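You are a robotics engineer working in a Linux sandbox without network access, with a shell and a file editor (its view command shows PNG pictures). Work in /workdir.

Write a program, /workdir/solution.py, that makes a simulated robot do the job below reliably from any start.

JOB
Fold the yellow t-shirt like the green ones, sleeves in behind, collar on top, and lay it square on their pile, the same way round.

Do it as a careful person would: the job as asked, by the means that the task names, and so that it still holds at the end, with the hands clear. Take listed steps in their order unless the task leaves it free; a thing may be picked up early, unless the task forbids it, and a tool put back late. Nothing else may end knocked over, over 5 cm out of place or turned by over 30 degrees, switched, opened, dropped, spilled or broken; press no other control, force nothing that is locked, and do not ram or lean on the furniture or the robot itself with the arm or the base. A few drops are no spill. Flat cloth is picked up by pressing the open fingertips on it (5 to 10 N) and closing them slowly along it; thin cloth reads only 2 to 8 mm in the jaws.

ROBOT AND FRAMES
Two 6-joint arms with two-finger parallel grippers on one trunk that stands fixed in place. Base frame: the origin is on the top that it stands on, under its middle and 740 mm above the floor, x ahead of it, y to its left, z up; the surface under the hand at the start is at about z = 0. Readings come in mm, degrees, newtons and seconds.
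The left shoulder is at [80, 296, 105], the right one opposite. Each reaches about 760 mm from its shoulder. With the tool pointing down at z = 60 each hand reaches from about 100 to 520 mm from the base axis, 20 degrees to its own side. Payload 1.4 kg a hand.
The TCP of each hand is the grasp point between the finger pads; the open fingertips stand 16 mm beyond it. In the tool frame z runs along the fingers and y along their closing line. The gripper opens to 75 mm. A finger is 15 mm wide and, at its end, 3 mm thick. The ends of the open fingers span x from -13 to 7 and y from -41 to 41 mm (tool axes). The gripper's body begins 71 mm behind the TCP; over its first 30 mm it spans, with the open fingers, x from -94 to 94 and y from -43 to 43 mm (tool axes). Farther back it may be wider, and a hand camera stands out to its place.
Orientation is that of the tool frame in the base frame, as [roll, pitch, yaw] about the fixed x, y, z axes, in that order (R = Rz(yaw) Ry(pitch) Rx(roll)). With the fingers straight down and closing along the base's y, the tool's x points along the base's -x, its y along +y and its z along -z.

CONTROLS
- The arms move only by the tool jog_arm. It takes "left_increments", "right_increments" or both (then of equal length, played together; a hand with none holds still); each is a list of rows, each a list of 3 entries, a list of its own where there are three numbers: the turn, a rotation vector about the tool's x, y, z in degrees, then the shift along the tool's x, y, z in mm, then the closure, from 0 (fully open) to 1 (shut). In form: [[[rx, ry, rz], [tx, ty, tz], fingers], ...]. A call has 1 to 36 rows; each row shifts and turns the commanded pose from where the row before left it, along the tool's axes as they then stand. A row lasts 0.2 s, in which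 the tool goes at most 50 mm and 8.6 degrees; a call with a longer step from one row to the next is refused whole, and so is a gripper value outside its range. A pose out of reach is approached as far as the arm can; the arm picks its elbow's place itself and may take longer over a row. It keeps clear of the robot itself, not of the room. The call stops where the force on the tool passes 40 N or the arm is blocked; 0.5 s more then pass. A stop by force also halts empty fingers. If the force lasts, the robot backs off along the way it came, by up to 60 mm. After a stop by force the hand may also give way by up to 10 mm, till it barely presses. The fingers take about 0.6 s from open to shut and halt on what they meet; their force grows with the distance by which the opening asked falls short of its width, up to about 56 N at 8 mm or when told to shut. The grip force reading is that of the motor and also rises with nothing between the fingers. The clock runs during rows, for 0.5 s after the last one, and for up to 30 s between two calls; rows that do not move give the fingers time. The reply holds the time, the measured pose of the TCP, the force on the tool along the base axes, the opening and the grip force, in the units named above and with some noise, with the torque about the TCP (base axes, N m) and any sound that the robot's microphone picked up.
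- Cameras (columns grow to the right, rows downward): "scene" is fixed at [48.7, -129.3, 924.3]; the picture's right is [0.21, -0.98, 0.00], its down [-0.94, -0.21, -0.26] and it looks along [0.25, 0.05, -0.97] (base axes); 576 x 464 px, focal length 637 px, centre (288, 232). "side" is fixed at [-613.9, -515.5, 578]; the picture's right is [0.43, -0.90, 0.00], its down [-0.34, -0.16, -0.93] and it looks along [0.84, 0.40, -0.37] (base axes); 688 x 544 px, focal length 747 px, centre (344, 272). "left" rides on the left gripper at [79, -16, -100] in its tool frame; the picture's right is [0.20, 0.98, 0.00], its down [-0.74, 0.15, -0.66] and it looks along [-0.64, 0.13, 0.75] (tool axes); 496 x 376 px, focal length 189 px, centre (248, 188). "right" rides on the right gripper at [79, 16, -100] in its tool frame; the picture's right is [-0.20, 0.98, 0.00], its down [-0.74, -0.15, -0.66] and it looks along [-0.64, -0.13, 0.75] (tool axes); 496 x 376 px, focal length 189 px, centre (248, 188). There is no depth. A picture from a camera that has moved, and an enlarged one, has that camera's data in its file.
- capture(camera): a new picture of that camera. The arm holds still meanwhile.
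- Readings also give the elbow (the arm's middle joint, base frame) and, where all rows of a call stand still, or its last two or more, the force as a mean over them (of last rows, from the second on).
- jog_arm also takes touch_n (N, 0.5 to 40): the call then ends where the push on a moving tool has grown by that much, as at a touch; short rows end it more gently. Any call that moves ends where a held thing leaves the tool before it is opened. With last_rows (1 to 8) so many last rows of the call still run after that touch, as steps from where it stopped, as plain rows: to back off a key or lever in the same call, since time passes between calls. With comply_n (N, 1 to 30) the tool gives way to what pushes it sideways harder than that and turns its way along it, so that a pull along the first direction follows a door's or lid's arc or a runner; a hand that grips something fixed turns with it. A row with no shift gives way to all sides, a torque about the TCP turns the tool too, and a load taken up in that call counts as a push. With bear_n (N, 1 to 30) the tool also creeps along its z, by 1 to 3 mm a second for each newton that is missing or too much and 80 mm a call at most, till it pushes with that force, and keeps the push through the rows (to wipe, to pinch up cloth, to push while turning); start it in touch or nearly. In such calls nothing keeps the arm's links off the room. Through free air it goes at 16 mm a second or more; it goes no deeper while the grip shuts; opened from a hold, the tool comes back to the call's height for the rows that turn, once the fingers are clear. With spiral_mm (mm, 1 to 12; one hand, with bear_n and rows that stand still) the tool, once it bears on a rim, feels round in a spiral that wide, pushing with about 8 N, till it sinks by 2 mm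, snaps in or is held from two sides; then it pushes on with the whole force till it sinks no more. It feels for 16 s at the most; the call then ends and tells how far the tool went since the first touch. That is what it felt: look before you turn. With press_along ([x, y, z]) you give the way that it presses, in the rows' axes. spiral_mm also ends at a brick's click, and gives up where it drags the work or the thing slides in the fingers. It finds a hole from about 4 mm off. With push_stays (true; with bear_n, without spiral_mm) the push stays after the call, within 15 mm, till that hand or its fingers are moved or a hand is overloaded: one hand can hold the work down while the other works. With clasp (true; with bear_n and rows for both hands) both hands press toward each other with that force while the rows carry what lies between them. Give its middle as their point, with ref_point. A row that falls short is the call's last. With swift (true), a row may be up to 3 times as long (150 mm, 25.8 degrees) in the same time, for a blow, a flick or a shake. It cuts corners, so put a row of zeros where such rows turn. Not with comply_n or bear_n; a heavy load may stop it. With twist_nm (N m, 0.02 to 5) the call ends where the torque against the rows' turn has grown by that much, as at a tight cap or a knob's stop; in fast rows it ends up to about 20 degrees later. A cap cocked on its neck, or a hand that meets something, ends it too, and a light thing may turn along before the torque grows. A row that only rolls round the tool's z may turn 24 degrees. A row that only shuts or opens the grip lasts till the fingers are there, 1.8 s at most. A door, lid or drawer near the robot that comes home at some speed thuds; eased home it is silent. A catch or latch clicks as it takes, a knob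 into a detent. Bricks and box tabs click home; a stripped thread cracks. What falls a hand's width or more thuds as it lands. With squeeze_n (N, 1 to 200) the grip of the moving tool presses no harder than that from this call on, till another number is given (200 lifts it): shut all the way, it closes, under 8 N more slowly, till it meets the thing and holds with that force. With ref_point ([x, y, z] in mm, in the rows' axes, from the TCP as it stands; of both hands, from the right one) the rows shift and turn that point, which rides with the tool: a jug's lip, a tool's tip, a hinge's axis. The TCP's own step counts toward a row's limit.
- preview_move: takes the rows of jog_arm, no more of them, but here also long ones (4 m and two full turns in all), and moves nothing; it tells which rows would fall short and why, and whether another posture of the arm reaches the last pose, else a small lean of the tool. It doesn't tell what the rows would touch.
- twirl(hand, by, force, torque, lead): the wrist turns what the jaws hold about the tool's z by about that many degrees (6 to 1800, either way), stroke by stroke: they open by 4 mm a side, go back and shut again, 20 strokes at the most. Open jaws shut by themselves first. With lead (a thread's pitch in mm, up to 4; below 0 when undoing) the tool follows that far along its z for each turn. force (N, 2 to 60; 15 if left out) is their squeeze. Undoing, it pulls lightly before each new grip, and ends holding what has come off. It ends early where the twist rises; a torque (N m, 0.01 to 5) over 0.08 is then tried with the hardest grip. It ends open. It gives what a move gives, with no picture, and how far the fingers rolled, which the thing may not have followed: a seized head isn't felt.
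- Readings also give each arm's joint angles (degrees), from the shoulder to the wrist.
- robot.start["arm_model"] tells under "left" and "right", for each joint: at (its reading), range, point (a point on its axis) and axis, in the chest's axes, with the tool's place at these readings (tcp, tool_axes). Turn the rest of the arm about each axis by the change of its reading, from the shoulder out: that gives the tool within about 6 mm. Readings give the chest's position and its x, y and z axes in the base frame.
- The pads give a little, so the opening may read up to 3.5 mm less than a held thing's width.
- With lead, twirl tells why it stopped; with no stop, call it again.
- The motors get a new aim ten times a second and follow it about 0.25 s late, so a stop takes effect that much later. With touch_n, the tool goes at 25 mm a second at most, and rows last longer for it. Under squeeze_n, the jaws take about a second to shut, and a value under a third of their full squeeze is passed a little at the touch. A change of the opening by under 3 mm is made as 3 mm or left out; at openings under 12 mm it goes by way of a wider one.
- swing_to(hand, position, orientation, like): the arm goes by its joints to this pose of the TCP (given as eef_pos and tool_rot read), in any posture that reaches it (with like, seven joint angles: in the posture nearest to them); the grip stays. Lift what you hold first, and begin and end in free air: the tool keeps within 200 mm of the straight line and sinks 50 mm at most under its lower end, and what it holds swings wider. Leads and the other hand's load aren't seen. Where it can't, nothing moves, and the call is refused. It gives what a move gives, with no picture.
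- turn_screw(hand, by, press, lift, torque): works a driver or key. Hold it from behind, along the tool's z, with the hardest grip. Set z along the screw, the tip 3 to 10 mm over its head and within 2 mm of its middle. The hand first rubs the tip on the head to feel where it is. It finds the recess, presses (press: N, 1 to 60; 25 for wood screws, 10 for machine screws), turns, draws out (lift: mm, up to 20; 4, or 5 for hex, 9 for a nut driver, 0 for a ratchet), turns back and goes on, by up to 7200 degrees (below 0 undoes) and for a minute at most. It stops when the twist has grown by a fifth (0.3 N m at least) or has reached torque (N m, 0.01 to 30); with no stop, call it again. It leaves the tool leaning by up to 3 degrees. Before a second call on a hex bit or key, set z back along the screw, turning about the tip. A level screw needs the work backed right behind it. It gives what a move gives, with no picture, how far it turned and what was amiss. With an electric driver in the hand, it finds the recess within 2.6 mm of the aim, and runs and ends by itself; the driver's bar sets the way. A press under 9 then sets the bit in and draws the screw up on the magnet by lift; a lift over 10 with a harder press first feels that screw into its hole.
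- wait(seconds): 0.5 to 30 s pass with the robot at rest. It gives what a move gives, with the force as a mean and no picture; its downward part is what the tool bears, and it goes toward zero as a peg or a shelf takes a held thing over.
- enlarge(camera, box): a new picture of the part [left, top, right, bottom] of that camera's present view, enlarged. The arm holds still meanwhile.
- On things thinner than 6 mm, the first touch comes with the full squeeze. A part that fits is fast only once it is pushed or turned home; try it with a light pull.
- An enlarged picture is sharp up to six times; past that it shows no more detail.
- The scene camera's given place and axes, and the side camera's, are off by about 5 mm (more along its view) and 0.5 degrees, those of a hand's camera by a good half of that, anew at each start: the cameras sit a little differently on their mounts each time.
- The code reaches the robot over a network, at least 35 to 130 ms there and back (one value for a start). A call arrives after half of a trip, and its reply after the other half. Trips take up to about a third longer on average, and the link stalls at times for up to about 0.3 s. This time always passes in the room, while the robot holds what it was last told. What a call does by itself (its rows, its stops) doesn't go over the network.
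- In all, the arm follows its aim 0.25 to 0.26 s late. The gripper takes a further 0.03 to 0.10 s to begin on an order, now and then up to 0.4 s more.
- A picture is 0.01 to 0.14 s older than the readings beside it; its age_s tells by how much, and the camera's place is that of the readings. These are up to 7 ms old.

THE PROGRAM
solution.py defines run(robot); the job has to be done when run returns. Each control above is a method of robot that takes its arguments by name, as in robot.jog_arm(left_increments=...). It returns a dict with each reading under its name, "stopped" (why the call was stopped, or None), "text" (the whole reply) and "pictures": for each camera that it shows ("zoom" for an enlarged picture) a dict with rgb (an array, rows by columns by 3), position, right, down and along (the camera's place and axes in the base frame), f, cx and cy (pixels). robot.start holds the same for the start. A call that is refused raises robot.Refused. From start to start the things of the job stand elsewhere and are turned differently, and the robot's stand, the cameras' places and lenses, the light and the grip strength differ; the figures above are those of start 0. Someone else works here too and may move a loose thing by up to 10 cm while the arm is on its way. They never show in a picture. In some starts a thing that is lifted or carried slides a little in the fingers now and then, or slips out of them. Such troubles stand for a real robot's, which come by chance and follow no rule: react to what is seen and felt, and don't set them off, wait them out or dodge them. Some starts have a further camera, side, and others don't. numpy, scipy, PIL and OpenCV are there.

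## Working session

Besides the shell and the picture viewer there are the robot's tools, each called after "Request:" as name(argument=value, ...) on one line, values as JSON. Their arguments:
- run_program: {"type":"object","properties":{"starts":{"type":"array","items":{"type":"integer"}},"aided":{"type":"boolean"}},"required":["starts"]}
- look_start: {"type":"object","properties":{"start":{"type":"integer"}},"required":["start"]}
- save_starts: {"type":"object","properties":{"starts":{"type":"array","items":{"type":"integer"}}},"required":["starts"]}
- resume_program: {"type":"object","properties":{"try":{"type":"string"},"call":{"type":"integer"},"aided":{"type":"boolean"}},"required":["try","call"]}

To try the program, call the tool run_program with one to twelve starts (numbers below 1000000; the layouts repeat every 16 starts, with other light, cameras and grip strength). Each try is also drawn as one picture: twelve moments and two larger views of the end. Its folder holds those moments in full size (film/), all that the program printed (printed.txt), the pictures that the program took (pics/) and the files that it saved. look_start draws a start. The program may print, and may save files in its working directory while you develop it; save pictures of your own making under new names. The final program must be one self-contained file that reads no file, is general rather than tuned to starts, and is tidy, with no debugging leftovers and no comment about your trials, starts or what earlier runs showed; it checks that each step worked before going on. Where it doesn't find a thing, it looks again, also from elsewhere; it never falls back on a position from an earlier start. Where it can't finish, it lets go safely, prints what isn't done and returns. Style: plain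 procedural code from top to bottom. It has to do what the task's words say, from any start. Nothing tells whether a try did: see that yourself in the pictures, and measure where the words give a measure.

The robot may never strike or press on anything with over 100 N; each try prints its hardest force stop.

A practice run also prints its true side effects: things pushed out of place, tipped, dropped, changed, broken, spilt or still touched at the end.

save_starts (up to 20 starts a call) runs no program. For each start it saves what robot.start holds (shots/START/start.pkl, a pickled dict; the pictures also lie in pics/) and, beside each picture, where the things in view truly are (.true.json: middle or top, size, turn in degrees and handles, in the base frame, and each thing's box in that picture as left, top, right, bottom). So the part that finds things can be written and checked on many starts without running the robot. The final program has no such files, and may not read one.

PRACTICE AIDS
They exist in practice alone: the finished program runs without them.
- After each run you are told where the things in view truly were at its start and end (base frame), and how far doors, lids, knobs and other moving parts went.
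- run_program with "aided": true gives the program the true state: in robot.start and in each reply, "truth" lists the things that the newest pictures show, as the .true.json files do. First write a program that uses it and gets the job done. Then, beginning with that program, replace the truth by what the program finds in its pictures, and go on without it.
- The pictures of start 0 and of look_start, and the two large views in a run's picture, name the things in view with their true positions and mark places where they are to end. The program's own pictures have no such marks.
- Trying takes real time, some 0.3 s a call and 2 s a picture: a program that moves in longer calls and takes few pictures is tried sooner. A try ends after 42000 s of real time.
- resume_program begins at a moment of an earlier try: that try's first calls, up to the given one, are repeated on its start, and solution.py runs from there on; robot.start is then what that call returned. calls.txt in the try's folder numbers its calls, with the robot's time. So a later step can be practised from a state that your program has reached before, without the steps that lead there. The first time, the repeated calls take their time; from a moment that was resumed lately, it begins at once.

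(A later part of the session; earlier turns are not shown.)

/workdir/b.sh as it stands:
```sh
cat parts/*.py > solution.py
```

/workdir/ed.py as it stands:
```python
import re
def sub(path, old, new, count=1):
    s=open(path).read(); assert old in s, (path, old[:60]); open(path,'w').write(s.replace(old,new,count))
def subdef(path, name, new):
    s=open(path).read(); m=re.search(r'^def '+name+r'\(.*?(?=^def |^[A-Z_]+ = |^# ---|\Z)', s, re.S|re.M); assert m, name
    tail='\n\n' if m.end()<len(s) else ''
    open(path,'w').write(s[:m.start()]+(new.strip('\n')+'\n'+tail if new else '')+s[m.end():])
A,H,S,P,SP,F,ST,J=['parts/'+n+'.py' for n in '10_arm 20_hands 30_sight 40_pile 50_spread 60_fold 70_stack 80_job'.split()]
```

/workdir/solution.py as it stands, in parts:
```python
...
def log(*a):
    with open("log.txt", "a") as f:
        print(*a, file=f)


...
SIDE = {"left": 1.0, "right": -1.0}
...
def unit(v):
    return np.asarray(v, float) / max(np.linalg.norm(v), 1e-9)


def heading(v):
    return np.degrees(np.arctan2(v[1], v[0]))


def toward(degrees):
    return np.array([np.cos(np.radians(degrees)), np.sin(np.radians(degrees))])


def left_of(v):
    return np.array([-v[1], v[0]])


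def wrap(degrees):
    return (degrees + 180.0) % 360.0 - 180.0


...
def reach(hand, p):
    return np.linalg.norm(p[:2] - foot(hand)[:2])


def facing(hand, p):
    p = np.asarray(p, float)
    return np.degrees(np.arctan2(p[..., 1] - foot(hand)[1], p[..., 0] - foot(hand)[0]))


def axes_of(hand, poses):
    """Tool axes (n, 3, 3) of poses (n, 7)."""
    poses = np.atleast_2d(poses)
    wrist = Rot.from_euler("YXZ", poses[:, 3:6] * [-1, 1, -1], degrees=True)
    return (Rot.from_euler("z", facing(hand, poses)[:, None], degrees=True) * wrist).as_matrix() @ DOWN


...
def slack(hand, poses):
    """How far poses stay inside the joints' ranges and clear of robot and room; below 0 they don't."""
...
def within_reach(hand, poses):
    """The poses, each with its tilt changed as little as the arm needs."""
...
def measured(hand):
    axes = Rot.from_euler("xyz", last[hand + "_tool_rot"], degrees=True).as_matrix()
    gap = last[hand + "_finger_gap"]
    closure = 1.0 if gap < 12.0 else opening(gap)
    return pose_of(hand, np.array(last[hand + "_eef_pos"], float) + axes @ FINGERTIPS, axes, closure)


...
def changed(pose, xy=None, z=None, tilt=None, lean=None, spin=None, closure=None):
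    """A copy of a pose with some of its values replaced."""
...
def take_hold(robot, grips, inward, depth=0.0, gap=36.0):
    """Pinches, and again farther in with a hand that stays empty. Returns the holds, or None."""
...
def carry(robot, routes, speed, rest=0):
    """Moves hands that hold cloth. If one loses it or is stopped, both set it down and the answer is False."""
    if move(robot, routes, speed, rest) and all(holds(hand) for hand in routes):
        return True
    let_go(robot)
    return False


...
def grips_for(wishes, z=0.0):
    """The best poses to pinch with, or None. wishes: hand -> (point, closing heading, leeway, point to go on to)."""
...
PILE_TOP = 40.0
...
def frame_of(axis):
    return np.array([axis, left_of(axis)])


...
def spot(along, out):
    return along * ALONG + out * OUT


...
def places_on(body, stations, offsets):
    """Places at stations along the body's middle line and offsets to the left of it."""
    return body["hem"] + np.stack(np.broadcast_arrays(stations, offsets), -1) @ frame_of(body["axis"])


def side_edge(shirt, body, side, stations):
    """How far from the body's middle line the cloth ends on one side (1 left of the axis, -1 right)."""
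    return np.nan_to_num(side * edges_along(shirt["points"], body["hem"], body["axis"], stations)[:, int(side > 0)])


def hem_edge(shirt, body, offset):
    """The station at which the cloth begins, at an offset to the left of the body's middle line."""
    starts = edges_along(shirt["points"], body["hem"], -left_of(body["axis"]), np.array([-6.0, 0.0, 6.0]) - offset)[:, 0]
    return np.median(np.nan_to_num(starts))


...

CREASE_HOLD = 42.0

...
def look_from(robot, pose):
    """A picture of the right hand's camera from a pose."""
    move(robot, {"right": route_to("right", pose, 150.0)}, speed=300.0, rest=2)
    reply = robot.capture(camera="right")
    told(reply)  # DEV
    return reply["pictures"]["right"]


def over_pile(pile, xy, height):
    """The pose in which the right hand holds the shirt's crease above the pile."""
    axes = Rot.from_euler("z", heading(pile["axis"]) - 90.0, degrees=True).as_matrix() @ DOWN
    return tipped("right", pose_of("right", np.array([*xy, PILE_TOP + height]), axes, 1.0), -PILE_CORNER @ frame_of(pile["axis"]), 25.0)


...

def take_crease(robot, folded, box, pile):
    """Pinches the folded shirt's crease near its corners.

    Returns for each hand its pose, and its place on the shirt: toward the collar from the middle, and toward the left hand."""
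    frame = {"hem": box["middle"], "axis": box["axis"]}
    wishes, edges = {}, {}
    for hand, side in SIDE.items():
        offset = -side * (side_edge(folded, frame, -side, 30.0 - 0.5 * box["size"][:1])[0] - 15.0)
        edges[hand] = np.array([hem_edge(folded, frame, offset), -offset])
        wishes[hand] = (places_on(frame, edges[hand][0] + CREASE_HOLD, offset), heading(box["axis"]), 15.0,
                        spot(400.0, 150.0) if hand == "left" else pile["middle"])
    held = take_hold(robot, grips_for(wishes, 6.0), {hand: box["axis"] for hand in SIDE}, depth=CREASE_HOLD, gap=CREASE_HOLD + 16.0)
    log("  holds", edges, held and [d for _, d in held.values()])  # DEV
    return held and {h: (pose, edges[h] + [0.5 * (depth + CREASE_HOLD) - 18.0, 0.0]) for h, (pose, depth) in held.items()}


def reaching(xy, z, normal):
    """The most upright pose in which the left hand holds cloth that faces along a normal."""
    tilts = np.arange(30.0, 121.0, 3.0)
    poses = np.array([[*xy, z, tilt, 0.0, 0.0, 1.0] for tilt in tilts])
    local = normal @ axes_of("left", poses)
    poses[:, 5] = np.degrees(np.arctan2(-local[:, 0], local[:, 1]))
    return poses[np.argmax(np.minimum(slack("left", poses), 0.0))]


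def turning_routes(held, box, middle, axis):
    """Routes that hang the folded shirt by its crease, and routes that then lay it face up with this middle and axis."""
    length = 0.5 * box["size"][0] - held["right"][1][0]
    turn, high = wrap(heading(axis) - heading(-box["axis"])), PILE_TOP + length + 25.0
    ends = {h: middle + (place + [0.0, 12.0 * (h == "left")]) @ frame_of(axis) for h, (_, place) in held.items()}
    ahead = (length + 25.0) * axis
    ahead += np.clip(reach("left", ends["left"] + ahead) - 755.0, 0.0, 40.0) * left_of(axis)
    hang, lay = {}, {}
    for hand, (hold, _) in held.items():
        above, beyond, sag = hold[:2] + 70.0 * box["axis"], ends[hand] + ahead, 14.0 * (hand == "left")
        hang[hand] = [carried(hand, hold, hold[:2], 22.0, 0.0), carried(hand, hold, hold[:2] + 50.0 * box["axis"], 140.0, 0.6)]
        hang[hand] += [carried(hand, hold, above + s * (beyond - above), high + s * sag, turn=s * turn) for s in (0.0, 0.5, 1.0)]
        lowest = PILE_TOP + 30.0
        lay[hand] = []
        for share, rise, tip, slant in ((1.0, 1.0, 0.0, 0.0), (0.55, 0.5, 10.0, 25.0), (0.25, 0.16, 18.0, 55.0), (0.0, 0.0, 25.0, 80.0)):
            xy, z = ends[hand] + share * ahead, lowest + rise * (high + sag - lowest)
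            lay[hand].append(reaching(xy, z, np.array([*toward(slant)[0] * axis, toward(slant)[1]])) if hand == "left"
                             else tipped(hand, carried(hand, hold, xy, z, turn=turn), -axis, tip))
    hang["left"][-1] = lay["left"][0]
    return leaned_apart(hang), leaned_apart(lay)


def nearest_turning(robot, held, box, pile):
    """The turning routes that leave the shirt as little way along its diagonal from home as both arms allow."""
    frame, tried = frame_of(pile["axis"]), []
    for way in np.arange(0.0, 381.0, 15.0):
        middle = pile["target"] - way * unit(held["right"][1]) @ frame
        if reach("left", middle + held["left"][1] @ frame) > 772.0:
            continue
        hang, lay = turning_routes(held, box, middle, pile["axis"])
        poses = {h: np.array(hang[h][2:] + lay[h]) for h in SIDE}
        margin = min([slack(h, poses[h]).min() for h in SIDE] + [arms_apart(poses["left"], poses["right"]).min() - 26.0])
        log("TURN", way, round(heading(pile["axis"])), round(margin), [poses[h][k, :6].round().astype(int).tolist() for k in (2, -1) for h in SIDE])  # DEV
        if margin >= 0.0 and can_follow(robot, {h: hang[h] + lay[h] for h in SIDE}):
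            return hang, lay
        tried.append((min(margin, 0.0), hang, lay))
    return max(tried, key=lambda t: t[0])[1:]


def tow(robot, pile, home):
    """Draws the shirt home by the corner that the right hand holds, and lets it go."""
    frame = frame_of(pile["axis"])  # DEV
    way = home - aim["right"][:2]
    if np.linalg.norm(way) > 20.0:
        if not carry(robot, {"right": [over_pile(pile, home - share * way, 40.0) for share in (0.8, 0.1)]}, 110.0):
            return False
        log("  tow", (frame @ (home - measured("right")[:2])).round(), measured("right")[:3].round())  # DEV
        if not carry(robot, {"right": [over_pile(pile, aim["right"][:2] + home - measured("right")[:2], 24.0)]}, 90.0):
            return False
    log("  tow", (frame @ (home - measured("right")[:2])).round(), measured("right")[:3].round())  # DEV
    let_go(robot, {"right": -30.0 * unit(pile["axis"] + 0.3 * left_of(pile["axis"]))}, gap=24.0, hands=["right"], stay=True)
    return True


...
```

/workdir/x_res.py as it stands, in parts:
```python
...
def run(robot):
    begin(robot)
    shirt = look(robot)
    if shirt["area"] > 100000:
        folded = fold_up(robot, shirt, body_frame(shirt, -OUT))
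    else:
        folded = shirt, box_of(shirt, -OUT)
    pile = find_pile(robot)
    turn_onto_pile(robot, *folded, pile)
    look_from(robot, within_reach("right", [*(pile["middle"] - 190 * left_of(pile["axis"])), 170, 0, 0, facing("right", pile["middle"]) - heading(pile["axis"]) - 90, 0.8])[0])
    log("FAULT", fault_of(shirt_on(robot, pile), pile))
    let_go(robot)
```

View /workdir/v/a.png

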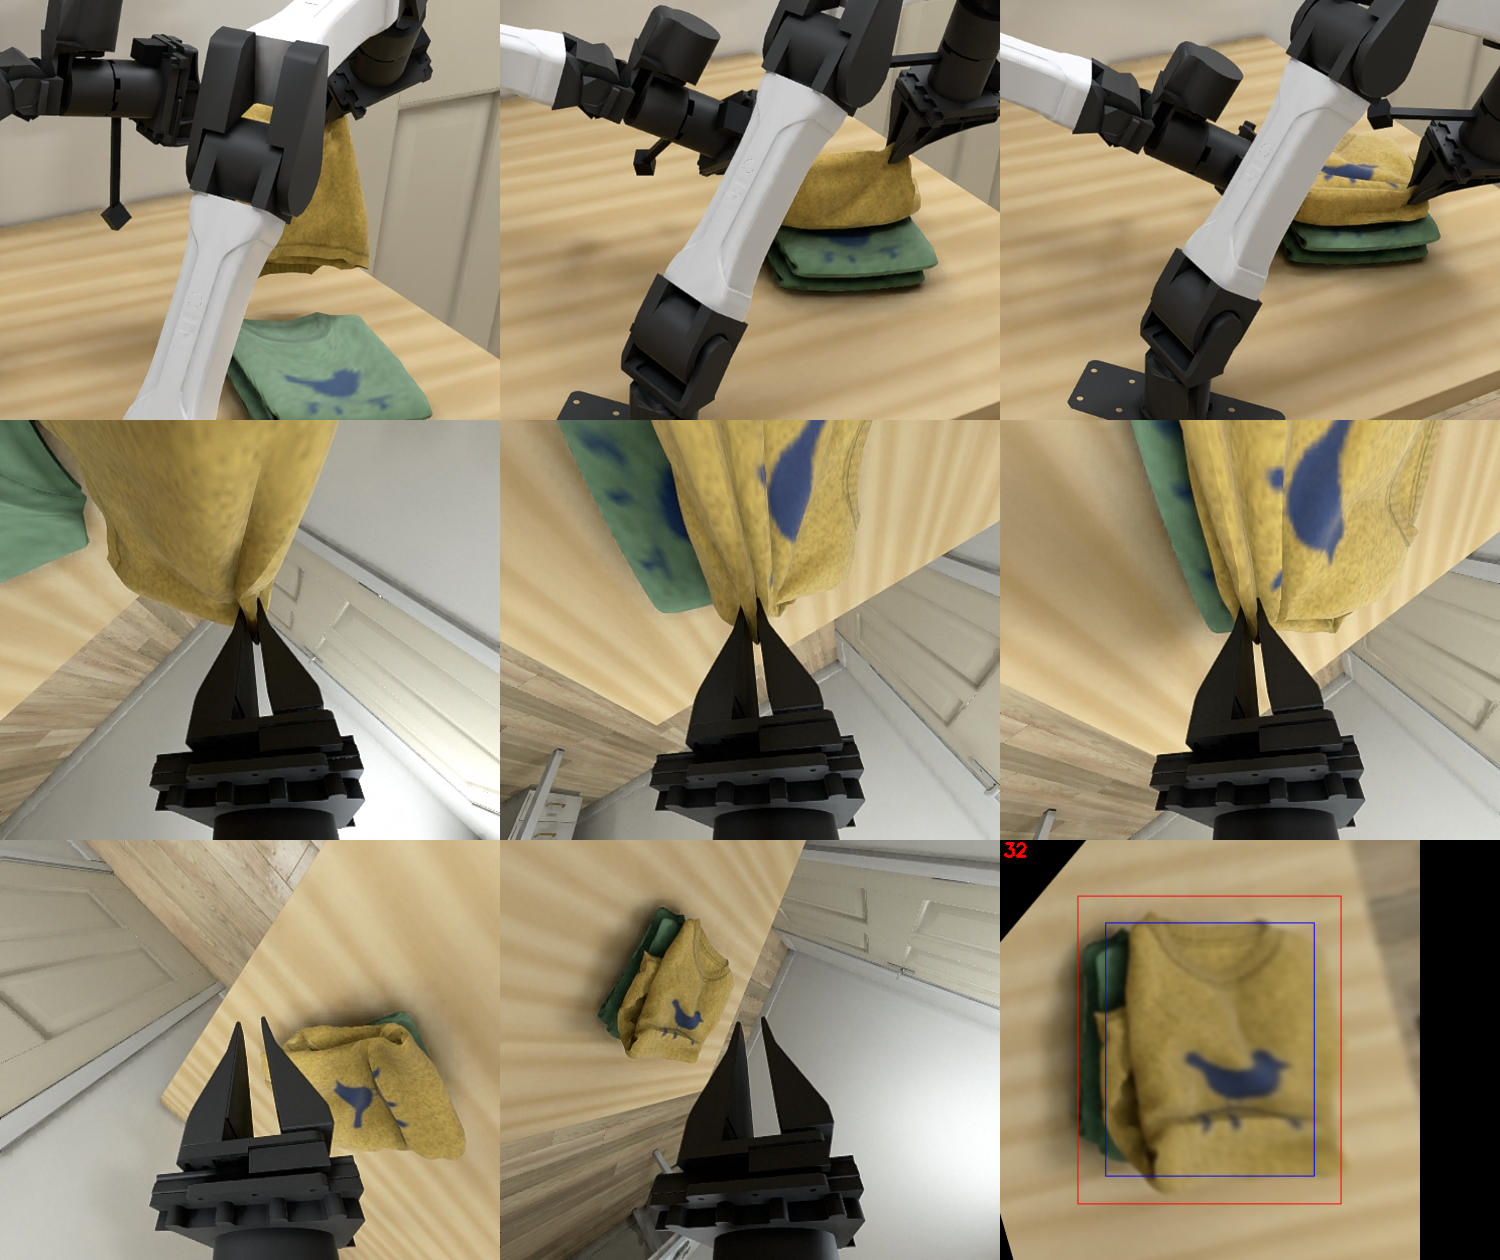

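```bash
cd /workdir && python - <<'E'
from ed import *
sub(ST,'CREASE_HOLD = 42.0','CREASE_HOLD = 26.0')
subdef(ST,'take_crease','''
def take_crease(robot, folded, box, pile):
    """Pinches the folded shirt's crease near its corners.

    Returns for each hand its pose, and its place on the shirt: toward the collar from the middle, and toward the left hand."""
    frame = {"hem": box["middle"], "axis": box["axis"]}
    wishes, edges = {}, {}
    for hand, side in SIDE.items():
        offset = -side * (side_edge(folded, frame, -side, 30.0 - 0.5 * box["size"][:1])[0] - 13.0)
        edges[hand] = hem_edge(folded, frame, offset)
        wishes[hand] = (places_on(frame, edges[hand] + CREASE_HOLD, offset), heading(box["axis"]), 15.0,
                        spot(400.0, 150.0) if hand == "left" else pile["middle"])
    held = take_hold(robot, grips_for(wishes, 6.0), {hand: box["axis"] for hand in SIDE}, depth=CREASE_HOLD, gap=CREASE_HOLD + 16.0)
    log("  holds", edges, held and [(d, (measured(h)[:2] - box["middle"]) @ left_of(-box["axis"])) for h, (_, d) in held.items()])  # DEV
    return held and {h: (pose, np.array([edges[h] + 0.5 * (depth - CREASE_HOLD) + 8.0, (measured(h)[:2] - box["middle"]) @ left_of(-box["axis"])]))
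                     for h, (pose, depth) in held.items()}
''')
subdef(ST,'reaching','''
def holding(hand, xy, z, axis, slant, inward):
    """The pose that holds cloth which hangs slanted toward axis, with the fingers turned toward the other hand by inward."""
    tilts, leans = np.meshgrid(np.arange(-40.0, 121.0, 4.0), np.arange(-64.0, 65.0, 4.0))
    poses = np.array([[*xy, z, tilt, lean, 0.0, 1.0] for tilt, lean in zip(tilts.ravel(), leans.ravel())])
    normal, across = np.array([*toward(slant)[0] * axis, toward(slant)[1]]), np.array([*-SIDE[hand] * left_of(axis), 0.0])
    axes = axes_of(hand, poses)
    poses[:, 5] = np.degrees(np.arctan2(-axes[:, :, 0] @ normal, axes[:, :, 1] @ normal))
    cost = (np.degrees(np.arcsin(axes[:, :, 2] @ across)) - inward) ** 2 + 0.3 * np.degrees(np.arcsin(axes[:, :, 2] @ normal)) ** 2
    cost += 1e4 * np.maximum(axes[:, 2, 2] - 0.05, 0.0) - 1e4 * np.minimum(slack(hand, poses) - 1.0, 0.0)
    return poses[np.argmin(cost)]
''')
subdef(ST,'turning_routes','''
def turning_routes(held, box, middle, axis):
    """Routes that hang the folded shirt by its crease, and routes that then lay it face up with this middle and axis."""
    length = 0.5 * box["size"][0] - held["right"][1][0]
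    turn, high = wrap(heading(axis) - heading(-box["axis"])), PILE_TOP + length + 20.0
    ends = {h: middle + (place + [0.0, 4.0 * SIDE[h]]) @ frame_of(axis) for h, (_, place) in held.items()}
    ahead = (length + 20.0) * axis
    ahead += np.clip(reach("left", ends["left"] + ahead) - 755.0, 0.0, 40.0) * left_of(axis)
    hang, lay = {}, {}
    for hand, (hold, _) in held.items():
        pinched = np.degrees(np.arcsin(axes_of(hand, hold)[0, :2, 2] @ left_of(box["axis"]) * SIDE[hand]))
        above, beyond, sag = hold[:2] + 70.0 * box["axis"], ends[hand] + ahead, 10.0 * (hand == "left")
        hang[hand] = [changed(hold, z=22.0), holding(hand, hold[:2] + 50.0 * box["axis"], 140.0, -box["axis"], -10.0, pinched + 15.0)]
        hang[hand] += [holding(hand, above + s * (beyond - above), high + s * sag, toward(heading(axis) - (1.0 - s) * turn), 0.0, pinched + INWARD)
                       for s in (0.0, 0.5, 1.0)]
        lay[hand] = [holding(hand, ends[hand] + share * ahead, PILE_TOP + 30.0 + rise * (high + sag - PILE_TOP - 30.0), axis, slant, pinched + inward)
                     for share, rise, slant, inward in ((0.55, 0.5, 20.0, INWARD), (0.25, 0.16, 40.0, 0.7 * INWARD), (0.0, 0.0, 55.0, 10.0))]
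    return hang, lay
''')
sub(ST,'CREASE_HOLD = 26.0','CREASE_HOLD, INWARD = 26.0, 35.0')
sub(ST,'''poses = {h: np.array(hang[h][2:] + lay[h]) for h in SIDE}''','''poses = {h: np.array(hang[h][1:] + lay[h]) for h in SIDE}''')
sub(ST,'for k in (2, -1) for h in SIDE','for k in (1, 3, -1) for h in SIDE')
sub(ST,'''        if not carry(robot, {"right": [over_pile(pile, home - share * way, 40.0) for share in (0.8, 0.1)]}, 110.0):''','''        if not carry(robot, {"right": [over_pile(pile, home - share * way, 40.0) for share in (0.7, 0.1)]}, 110.0):''')
sub(ST,'{"right": -30.0 * unit(','{"right": -18.0 * unit(')
sub('x_res.py','''    look_from(robot, within_reach("right", [*(pile["middle"] - 190 * left_of(pile["axis"])), 170, 0, 0, facing("right", pile["middle"]) - heading(pile["axis"]) - 90, 0.8])[0])
''','''    look_from(robot, changed(holding("right", pile["middle"] - 130 * left_of(pile["axis"]), 190, pile["axis"], 0, 60), closure=0.8))
''')
E
sh b.sh && python t.py 'REACH,NO GRIP,UNFIN,TURN,ARMS' 0 1 3 5 6 13 2>&1 | cut -c1-240 | tail -40; cat parts/*.py x_res.py > solution.py
```

```text
The t-shirt lies folded on the pile.
== 0 T 132.4 cpu 5.4
TURN 0.0 29 1 [[196, 13, 276, 48, 16, -13], [293, -93, 276, 60, 52, 143], [525, -266, 286, 92, 12, 0], [605, -405, 276, 72, 64, 148], [318, -379, 70, 80, -44, 72], [399, -518, 70, 12, 52, 26
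The t-shirt lies folded on the pile.
== 1 T 135.4 cpu 6.1
TURN 120.0 66 -15 [[184, 14, 276, 48, 16, -14], [284, -89, 276, 64, 52, 148], [356, -220, 286, 64, 12, -16], [504, -283, 276, 56, 56, 51], [260, -436, 70, 88, -16, 75], [407, -499, 70, 0, 20
TURN 135.0 66 -12 [[184, 14, 276, 48, 16, -14], [284, -89, 276, 64, 52, 148], [353, -205, 286, 60, 16, -18], [501, -269, 276, 56, 56, 57], [257, -421, 70, 88, -16, 75], [405, -484, 70, 0, 28
TURN 150.0 66 -7 [[184, 14, 276, 48, 16, -14], [284, -89, 276, 64, 52, 148], [351, -190, 286, 56, 12, -20], [498, -254, 276, 56, 56, 64], [254, -406, 70, 88, -16, 75], [402, -470, 70, 0, 32,
TURN 165.0 66 -2 [[184, 14, 276, 48, 16, -14], [284, -89, 276, 64, 52, 148], [348, -176, 286, 56, 20, -19], [495, -239, 276, 60, 60, 84], [251, -392, 70, 88, -16, 75], [399, -455, 70, 0, 36,
TURN 180.0 66 1 [[184, 14, 276, 48, 16, -14], [284, -89, 276, 64, 52, 148], [345, -161, 286, 52, 16, -21], [492, -225, 276, 60, 60, 91], [249, -377, 70, 88, -16, 75], [396, -440, 70, -4, 24,
The t-shirt lies folded on the pile.
== 3 T 129.0 cpu 5.3
TURN 0.0 19 1 [[193, 5, 280, 48, 16, -12], [294, -98, 280, 64, 52, 147], [548, -279, 290, 104, 8, -6], [595, -432, 280, 72, 64, 152], [328, -379, 70, 76, -36, 66], [376, -533, 70, 20, 60, 36
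The t-shirt lies folded on the pile.
== 5 T 128.0 cpu 5.4
TURN 0.0 17 -16 [[192, 0, 277, 48, 16, -14], [296, -100, 277, 64, 52, 146], [580, -199, 287, 92, 0, -1], [625, -353, 277, 60, 52, 130], [353, -269, 70, 68, 44, 55], [398, -423, 70, 16, 60, 4
TURN 15.0 17 3 [[192, 0, 277, 48, 16, -14], [296, -100, 277, 64, 52, 146], [589, -187, 287, 92, 0, -1], [634, -341, 277, 60, 48, 127], [363, -257, 70, 64, 40, 53], [408, -411, 70, 20, 60, 46
The t-shirt lies folded on the pile.
== 6 T 134.8 cpu 5.4
TURN 90.0 79 1 [[193, 9, 275, 48, 16, -13], [292, -96, 275, 64, 52, 147], [437, -153, 285, 60, 20, -19], [595, -180, 275, 80, 60, 31], [393, -384, 70, 88, -12, 74], [551, -410, 70, 24, 32, 2
The t-shirt lies folded on the pile.
== 13 T 136.6 cpu 5.6
TURN 150.0 49 1 [[193, -1, 277, 48, 16, -15], [297, -100, 277, 64, 52, 146], [499, -226, 287, 80, -16, -2], [619, -332, 277, 72, 60, 121], [342, -404, 70, 84, -28, 70], [462, -510, 70, 20, 5
```

```bash
cd /workdir && ls && wc -l parts/*.py && cat parts/70_stack.py
```

```text
L.py
b.sh
bv.py
ed.py
exp.py
exp_016.py
exp_side.py
fv.py
kin.py
mock.py
motion.py
parts
parts_017
parts_018
parts_019
parts_old
pics
pv.py
runs
rv.py
s1.py
s2.py
s3.py
shots
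solution.py
start0
sv.py
sv2.py
t.py
t2.py
util.py
v
x_res.py
   40 parts/05_dev.py
  258 parts/10_arm.py
  236 parts/20_hands.py
  175 parts/30_sight.py
   92 parts/40_pile.py
  197 parts/50_spread.py
  142 parts/60_fold.py
  197 parts/70_stack.py
   51 parts/80_job.py
 1388 total


# ---------------------------------------------------------------- onto the pile
# The folded shirt is hung by its crease, laid down face up and in line with the pile, as far onto it as both
# hands reach, and then drawn home along its diagonal by the right corner of its crease.

CREASE_HOLD, INWARD = 26.0, 35.0


def view_of(xy):
    """The pose from which the right hand's camera sees all round a place from above."""
    steps = np.arange(-200.0, 201.0, 50.0)
    ranges = (xy[0] + steps, xy[1] + steps, (170.0, 230.0, 290.0), np.arange(-15.0, 50.0, 15.0), np.arange(-30.0, 31.0, 15.0),
              np.arange(-90.0, 91.0, 45.0), (opening(14.0),))
    poses = np.stack(np.meshgrid(*ranges, indexing="ij"), -1).reshape(-1, 7)
    axes, lens = axes_of("right", poses), room["right lens"]
    rim = np.array([[*(xy + 170.0 * toward(a)), PILE_TOP] for a in np.arange(0.0, 360.0, 30.0)])
    pixels, depth = project(lens, (rim - poses[:, None, :3]) @ axes)
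    column, row = np.abs(pixels[..., 0] - lens["cx"]), pixels[..., 1] - lens["cy"]
    seen = (depth > 50.0) & (column < lens["cx"] - 25.0) & (row > 15.0 - lens["cy"]) & (row < np.minimum(0.9 * column - 25.0, 70.0))
    sight = poses[:, :3] + axes @ lens["position"] - [*xy, PILE_TOP]
    cost = 25.0 * (~seen).sum(1) + np.degrees(np.arccos(sight[:, 2] / np.linalg.norm(sight, axis=1)))
    cost += np.linalg.norm(sight, axis=1) / 20.0 + 0.04 * np.abs(poses[:, 5]) + 0.1 * np.abs(poses[:, 4])
    poses = poses[np.argsort(cost)[:6000]]
    return poses[np.argmax(slack("right", poses) >= 4.0)]


def look_from(robot, pose):
    """A picture of the right hand's camera from a pose."""
    move(robot, {"right": route_to("right", pose, 150.0)}, speed=300.0, rest=2)
    reply = robot.capture(camera="right")
    told(reply)  # DEV
    return reply["pictures"]["right"]


def over_pile(pile, xy, height):
    """The pose in which the right hand holds the shirt's crease above the pile."""
    axes = Rot.from_euler("z", heading(pile["axis"]) - 90.0, degrees=True).as_matrix() @ DOWN
    return tipped("right", pose_of("right", np.array([*xy, PILE_TOP + height]), axes, 1.0), -PILE_CORNER @ frame_of(pile["axis"]), 25.0)


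def set_right(robot, pile):
    """The pile's middle as the right hand finds it from close above the corner that it will go to."""
    to_middle = PILE_CORNER @ frame_of(pile["axis"])
    picture = look_from(robot, changed(over_pile(pile, pile["middle"] - 0.5 * to_middle, 50.0), closure=opening(14.0)))
    corner = pile_corner(picture, measured("right")[:3], pile["axis"])
    log("  corner", corner is not None and (frame_of(pile["axis"]) @ (corner + to_middle - pile["middle"])).round())  # DEV
    return corner + to_middle if corner is not None and np.linalg.norm(corner + to_middle - pile["middle"]) < 45.0 else pile["middle"]


def find_pile(robot):
    """The pile, with the pose from which it was seen from above."""
    for guess in (spot(590.0, 60.0), spot(600.0, -130.0), spot(600.0, 250.0), spot(400.0, 100.0)):
        for _ in range(3):
            pose = view_of(guess)
            pile = pile_in(look_from(robot, pose), measured("right")[:3])
            if pile is None:
                break
            if pile["sure"] and np.linalg.norm(pile["middle"] - guess) < 70.0:
                return {**pile, "view": pose, "target": set_right(robot, pile)}
            guess = pile["middle"]
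    raise Unfinished("the pile of green t-shirts can't be seen")


def take_crease(robot, folded, box, pile):
    """Pinches the folded shirt's crease near its corners.

    Returns for each hand its pose, and its place on the shirt: toward the collar from the middle, and toward the left hand."""
    frame = {"hem": box["middle"], "axis": box["axis"]}
    wishes, edges = {}, {}
    for hand, side in SIDE.items():
        offset = -side * (side_edge(folded, frame, -side, 30.0 - 0.5 * box["size"][:1])[0] - 13.0)
        edges[hand] = hem_edge(folded, frame, offset)
        wishes[hand] = (places_on(frame, edges[hand] + CREASE_HOLD, offset), heading(box["axis"]), 15.0,
                        spot(400.0, 150.0) if hand == "left" else pile["middle"])
    held = take_hold(robot, grips_for(wishes, 6.0), {hand: box["axis"] for hand in SIDE}, depth=CREASE_HOLD, gap=CREASE_HOLD + 16.0)
    log("  holds", edges, held and [(d, (measured(h)[:2] - box["middle"]) @ left_of(-box["axis"])) for h, (_, d) in held.items()])  # DEV
    return held and {h: (pose, np.array([edges[h] + 0.5 * (depth - CREASE_HOLD) + 8.0, (measured(h)[:2] - box["middle"]) @ left_of(-box["axis"])]))
                     for h, (pose, depth) in held.items()}


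def holding(hand, xy, z, axis, slant, inward):
    """The pose that holds cloth which hangs slanted toward axis, with the fingers turned toward the other hand by inward."""
    tilts, leans = np.meshgrid(np.arange(-40.0, 121.0, 4.0), np.arange(-64.0, 65.0, 4.0))
    poses = np.array([[*xy, z, tilt, lean, 0.0, 1.0] for tilt, lean in zip(tilts.ravel(), leans.ravel())])
    normal, across = np.array([*toward(slant)[0] * axis, toward(slant)[1]]), np.array([*-SIDE[hand] * left_of(axis), 0.0])
    axes = axes_of(hand, poses)
    poses[:, 5] = np.degrees(np.arctan2(-axes[:, :, 0] @ normal, axes[:, :, 1] @ normal))
    cost = (np.degrees(np.arcsin(axes[:, :, 2] @ across)) - inward) ** 2 + 0.3 * np.degrees(np.arcsin(axes[:, :, 2] @ normal)) ** 2
    cost += 1e4 * np.maximum(axes[:, 2, 2] - 0.05, 0.0) - 1e4 * np.minimum(slack(hand, poses) - 1.0, 0.0)
    return poses[np.argmin(cost)]


def turning_routes(held, box, middle, axis):
    """Routes that hang the folded shirt by its crease, and routes that then lay it face up with this middle and axis."""
    length = 0.5 * box["size"][0] - held["right"][1][0]
    turn, high = wrap(heading(axis) - heading(-box["axis"])), PILE_TOP + length + 20.0
    ends = {h: middle + (place + [0.0, 4.0 * SIDE[h]]) @ frame_of(axis) for h, (_, place) in held.items()}
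    ahead = (length + 20.0) * axis
    ahead += np.clip(reach("left", ends["left"] + ahead) - 755.0, 0.0, 40.0) * left_of(axis)
    hang, lay = {}, {}
    for hand, (hold, _) in held.items():
        pinched = np.degrees(np.arcsin(axes_of(hand, hold)[0, :2, 2] @ left_of(box["axis"]) * SIDE[hand]))
        above, beyond, sag = hold[:2] + 70.0 * box["axis"], ends[hand] + ahead, 10.0 * (hand == "left")
        hang[hand] = [changed(hold, z=22.0), holding(hand, hold[:2] + 50.0 * box["axis"], 140.0, -box["axis"], -10.0, pinched + 15.0)]
        hang[hand] += [holding(hand, above + s * (beyond - above), high + s * sag, toward(heading(axis) - (1.0 - s) * turn), 0.0, pinched + INWARD)
                       for s in (0.0, 0.5, 1.0)]
        lay[hand] = [holding(hand, ends[hand] + share * ahead, PILE_TOP + 30.0 + rise * (high + sag - PILE_TOP - 30.0), axis, slant, pinched + inward)
                     for share, rise, slant, inward in ((0.55, 0.5, 20.0, INWARD), (0.25, 0.16, 40.0, 0.7 * INWARD), (0.0, 0.0, 55.0, 10.0))]
    return hang, lay


def nearest_turning(robot, held, box, pile):
    """The turning routes that leave the shirt as little way along its diagonal from home as both arms allow."""
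    frame, tried = frame_of(pile["axis"]), []
    for way in np.arange(0.0, 381.0, 15.0):
        middle = pile["target"] - way * unit(held["right"][1]) @ frame
        if reach("left", middle + held["left"][1] @ frame) > 772.0:
            continue
        hang, lay = turning_routes(held, box, middle, pile["axis"])
        poses = {h: np.array(hang[h][1:] + lay[h]) for h in SIDE}
        margin = min([slack(h, poses[h]).min() for h in SIDE] + [arms_apart(poses["left"], poses["right"]).min() - 26.0])
        log("TURN", way, round(heading(pile["axis"])), round(margin), [poses[h][k, :6].round().astype(int).tolist() for k in (1, 3, -1) for h in SIDE])  # DEV
        if margin >= 0.0 and can_follow(robot, {h: hang[h] + lay[h] for h in SIDE}):
            return hang, lay
        tried.append((min(margin, 0.0), hang, lay))
    return max(tried, key=lambda t: t[0])[1:]


def tow(robot, pile, home):
    """Draws the shirt home by the corner that the right hand holds, and lets it go."""
    frame = frame_of(pile["axis"])  # DEV
    way = home - aim["right"][:2]
    if np.linalg.norm(way) > 20.0:
        if not carry(robot, {"right": [over_pile(pile, home - share * way, 40.0) for share in (0.7, 0.1)]}, 110.0):
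            return False
        log("  tow", (frame @ (home - measured("right")[:2])).round(), measured("right")[:3].round())  # DEV
        if not carry(robot, {"right": [over_pile(pile, aim["right"][:2] + home - measured("right")[:2], 24.0)]}, 90.0):
            return False
    log("  tow", (frame @ (home - measured("right")[:2])).round(), measured("right")[:3].round())  # DEV
    let_go(robot, {"right": -18.0 * unit(pile["axis"] + 0.3 * left_of(pile["axis"]))}, gap=24.0, hands=["right"], stay=True)
    return True


def turn_onto_pile(robot, folded, box, pile):
    """Turns the folded shirt face up and lays it on the pile. False if it was not taken or was lost on the way."""
    held = take_crease(robot, folded, box, pile)
    if held is None:
        return False
    hang, lay = nearest_turning(robot, held, box, pile)
    if not carry(robot, hang, 200.0, rest=1):
        return False
    show("  hung"); peek(robot)  # DEV
    if not carry(robot, {h: route[:-1] for h, route in lay.items()}, 170.0):
        return False
    show("  turned"); peek(robot)  # DEV
    errors = {h: np.clip(measured(h)[:2] - aim[h][:2], -12.0, 12.0) for h in SIDE}
    if not carry(robot, {h: [changed(route[-1], route[-1][:2] - errors[h])] for h, route in lay.items()}, 120.0):
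        return False
    show("  laid"); peek(robot)  # DEV
    let_go(robot, {"left": -40.0 * toward(facing("left", aim["left"]))}, gap=24.0, hands=["left"])
    scene_picture(robot)  # DEV
    return tow(robot, pile, pile["target"] + held["right"][1] @ frame_of(pile["axis"]))


def shirt_on(robot, pile):
    """The yellow shirt as it is seen from above the pile, or None."""
    picture = look_from(robot, pile["view"])
    return shirt_in(drooped(picture, measured("right")[:3], pile["droop"]), PILE_TOP + 16.0)


def fault_of(shirt, pile):
    """What is wrong with the way the shirt lies on the pile, or None."""
    if shirt is None:
        return "the t-shirt is not on the pile"
    box, frame = box_of(shirt, pile["axis"]), frame_of(pile["axis"])
    shift, turn = frame @ (box["middle"] - pile["middle"]), wrap(heading(box["axis"]) - heading(pile["axis"]))
    boxed(box); log("FINAL", shift.round(), round(turn), box["size"].round())  # DEV
    if not face_up(shirt) or (box["middle"] - shirt["print"].mean(0)) @ pile["axis"] < 10.0:
        return "the t-shirt is not the same way round as the others"
    if (np.abs(box["size"] - FOLDED) > 25.0).any() or box["fill"] < 0.86 or box["out"] > 16.0:
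        return "the t-shirt is not folded neatly to the size of the others"
    if (np.abs(shift) + 0.5 * np.abs(box["size"] - FOLDED) > 25.0).any() or abs(turn) > 10.0:
        return "the t-shirt does not lie square on the pile"
    return None


def take_off(robot, shirt, pile):
    """Lifts the shirt off the pile, as far as it lies on it, and lays it on the table."""
    local = np.abs((shirt["points"] - pile["middle"]) @ frame_of(pile["axis"]).T)
    above = shirt["points"][(local < 0.5 * FOLDED - 20.0).all(1)]
    if len(above) * CELL ** 2 < 3000.0:
        return
    xy = above.mean(0)
    grips = grips_for({"right": (xy, facing("right", xy) + 90.0, 45.0, None)}, PILE_TOP + 10.0)
    if take_hold(robot, grips, {"right": pile["axis"]}) and carry(robot, {"right": [held_at("right", xy, 400.0)]}, 200.0):
        draw_out(robot)
```

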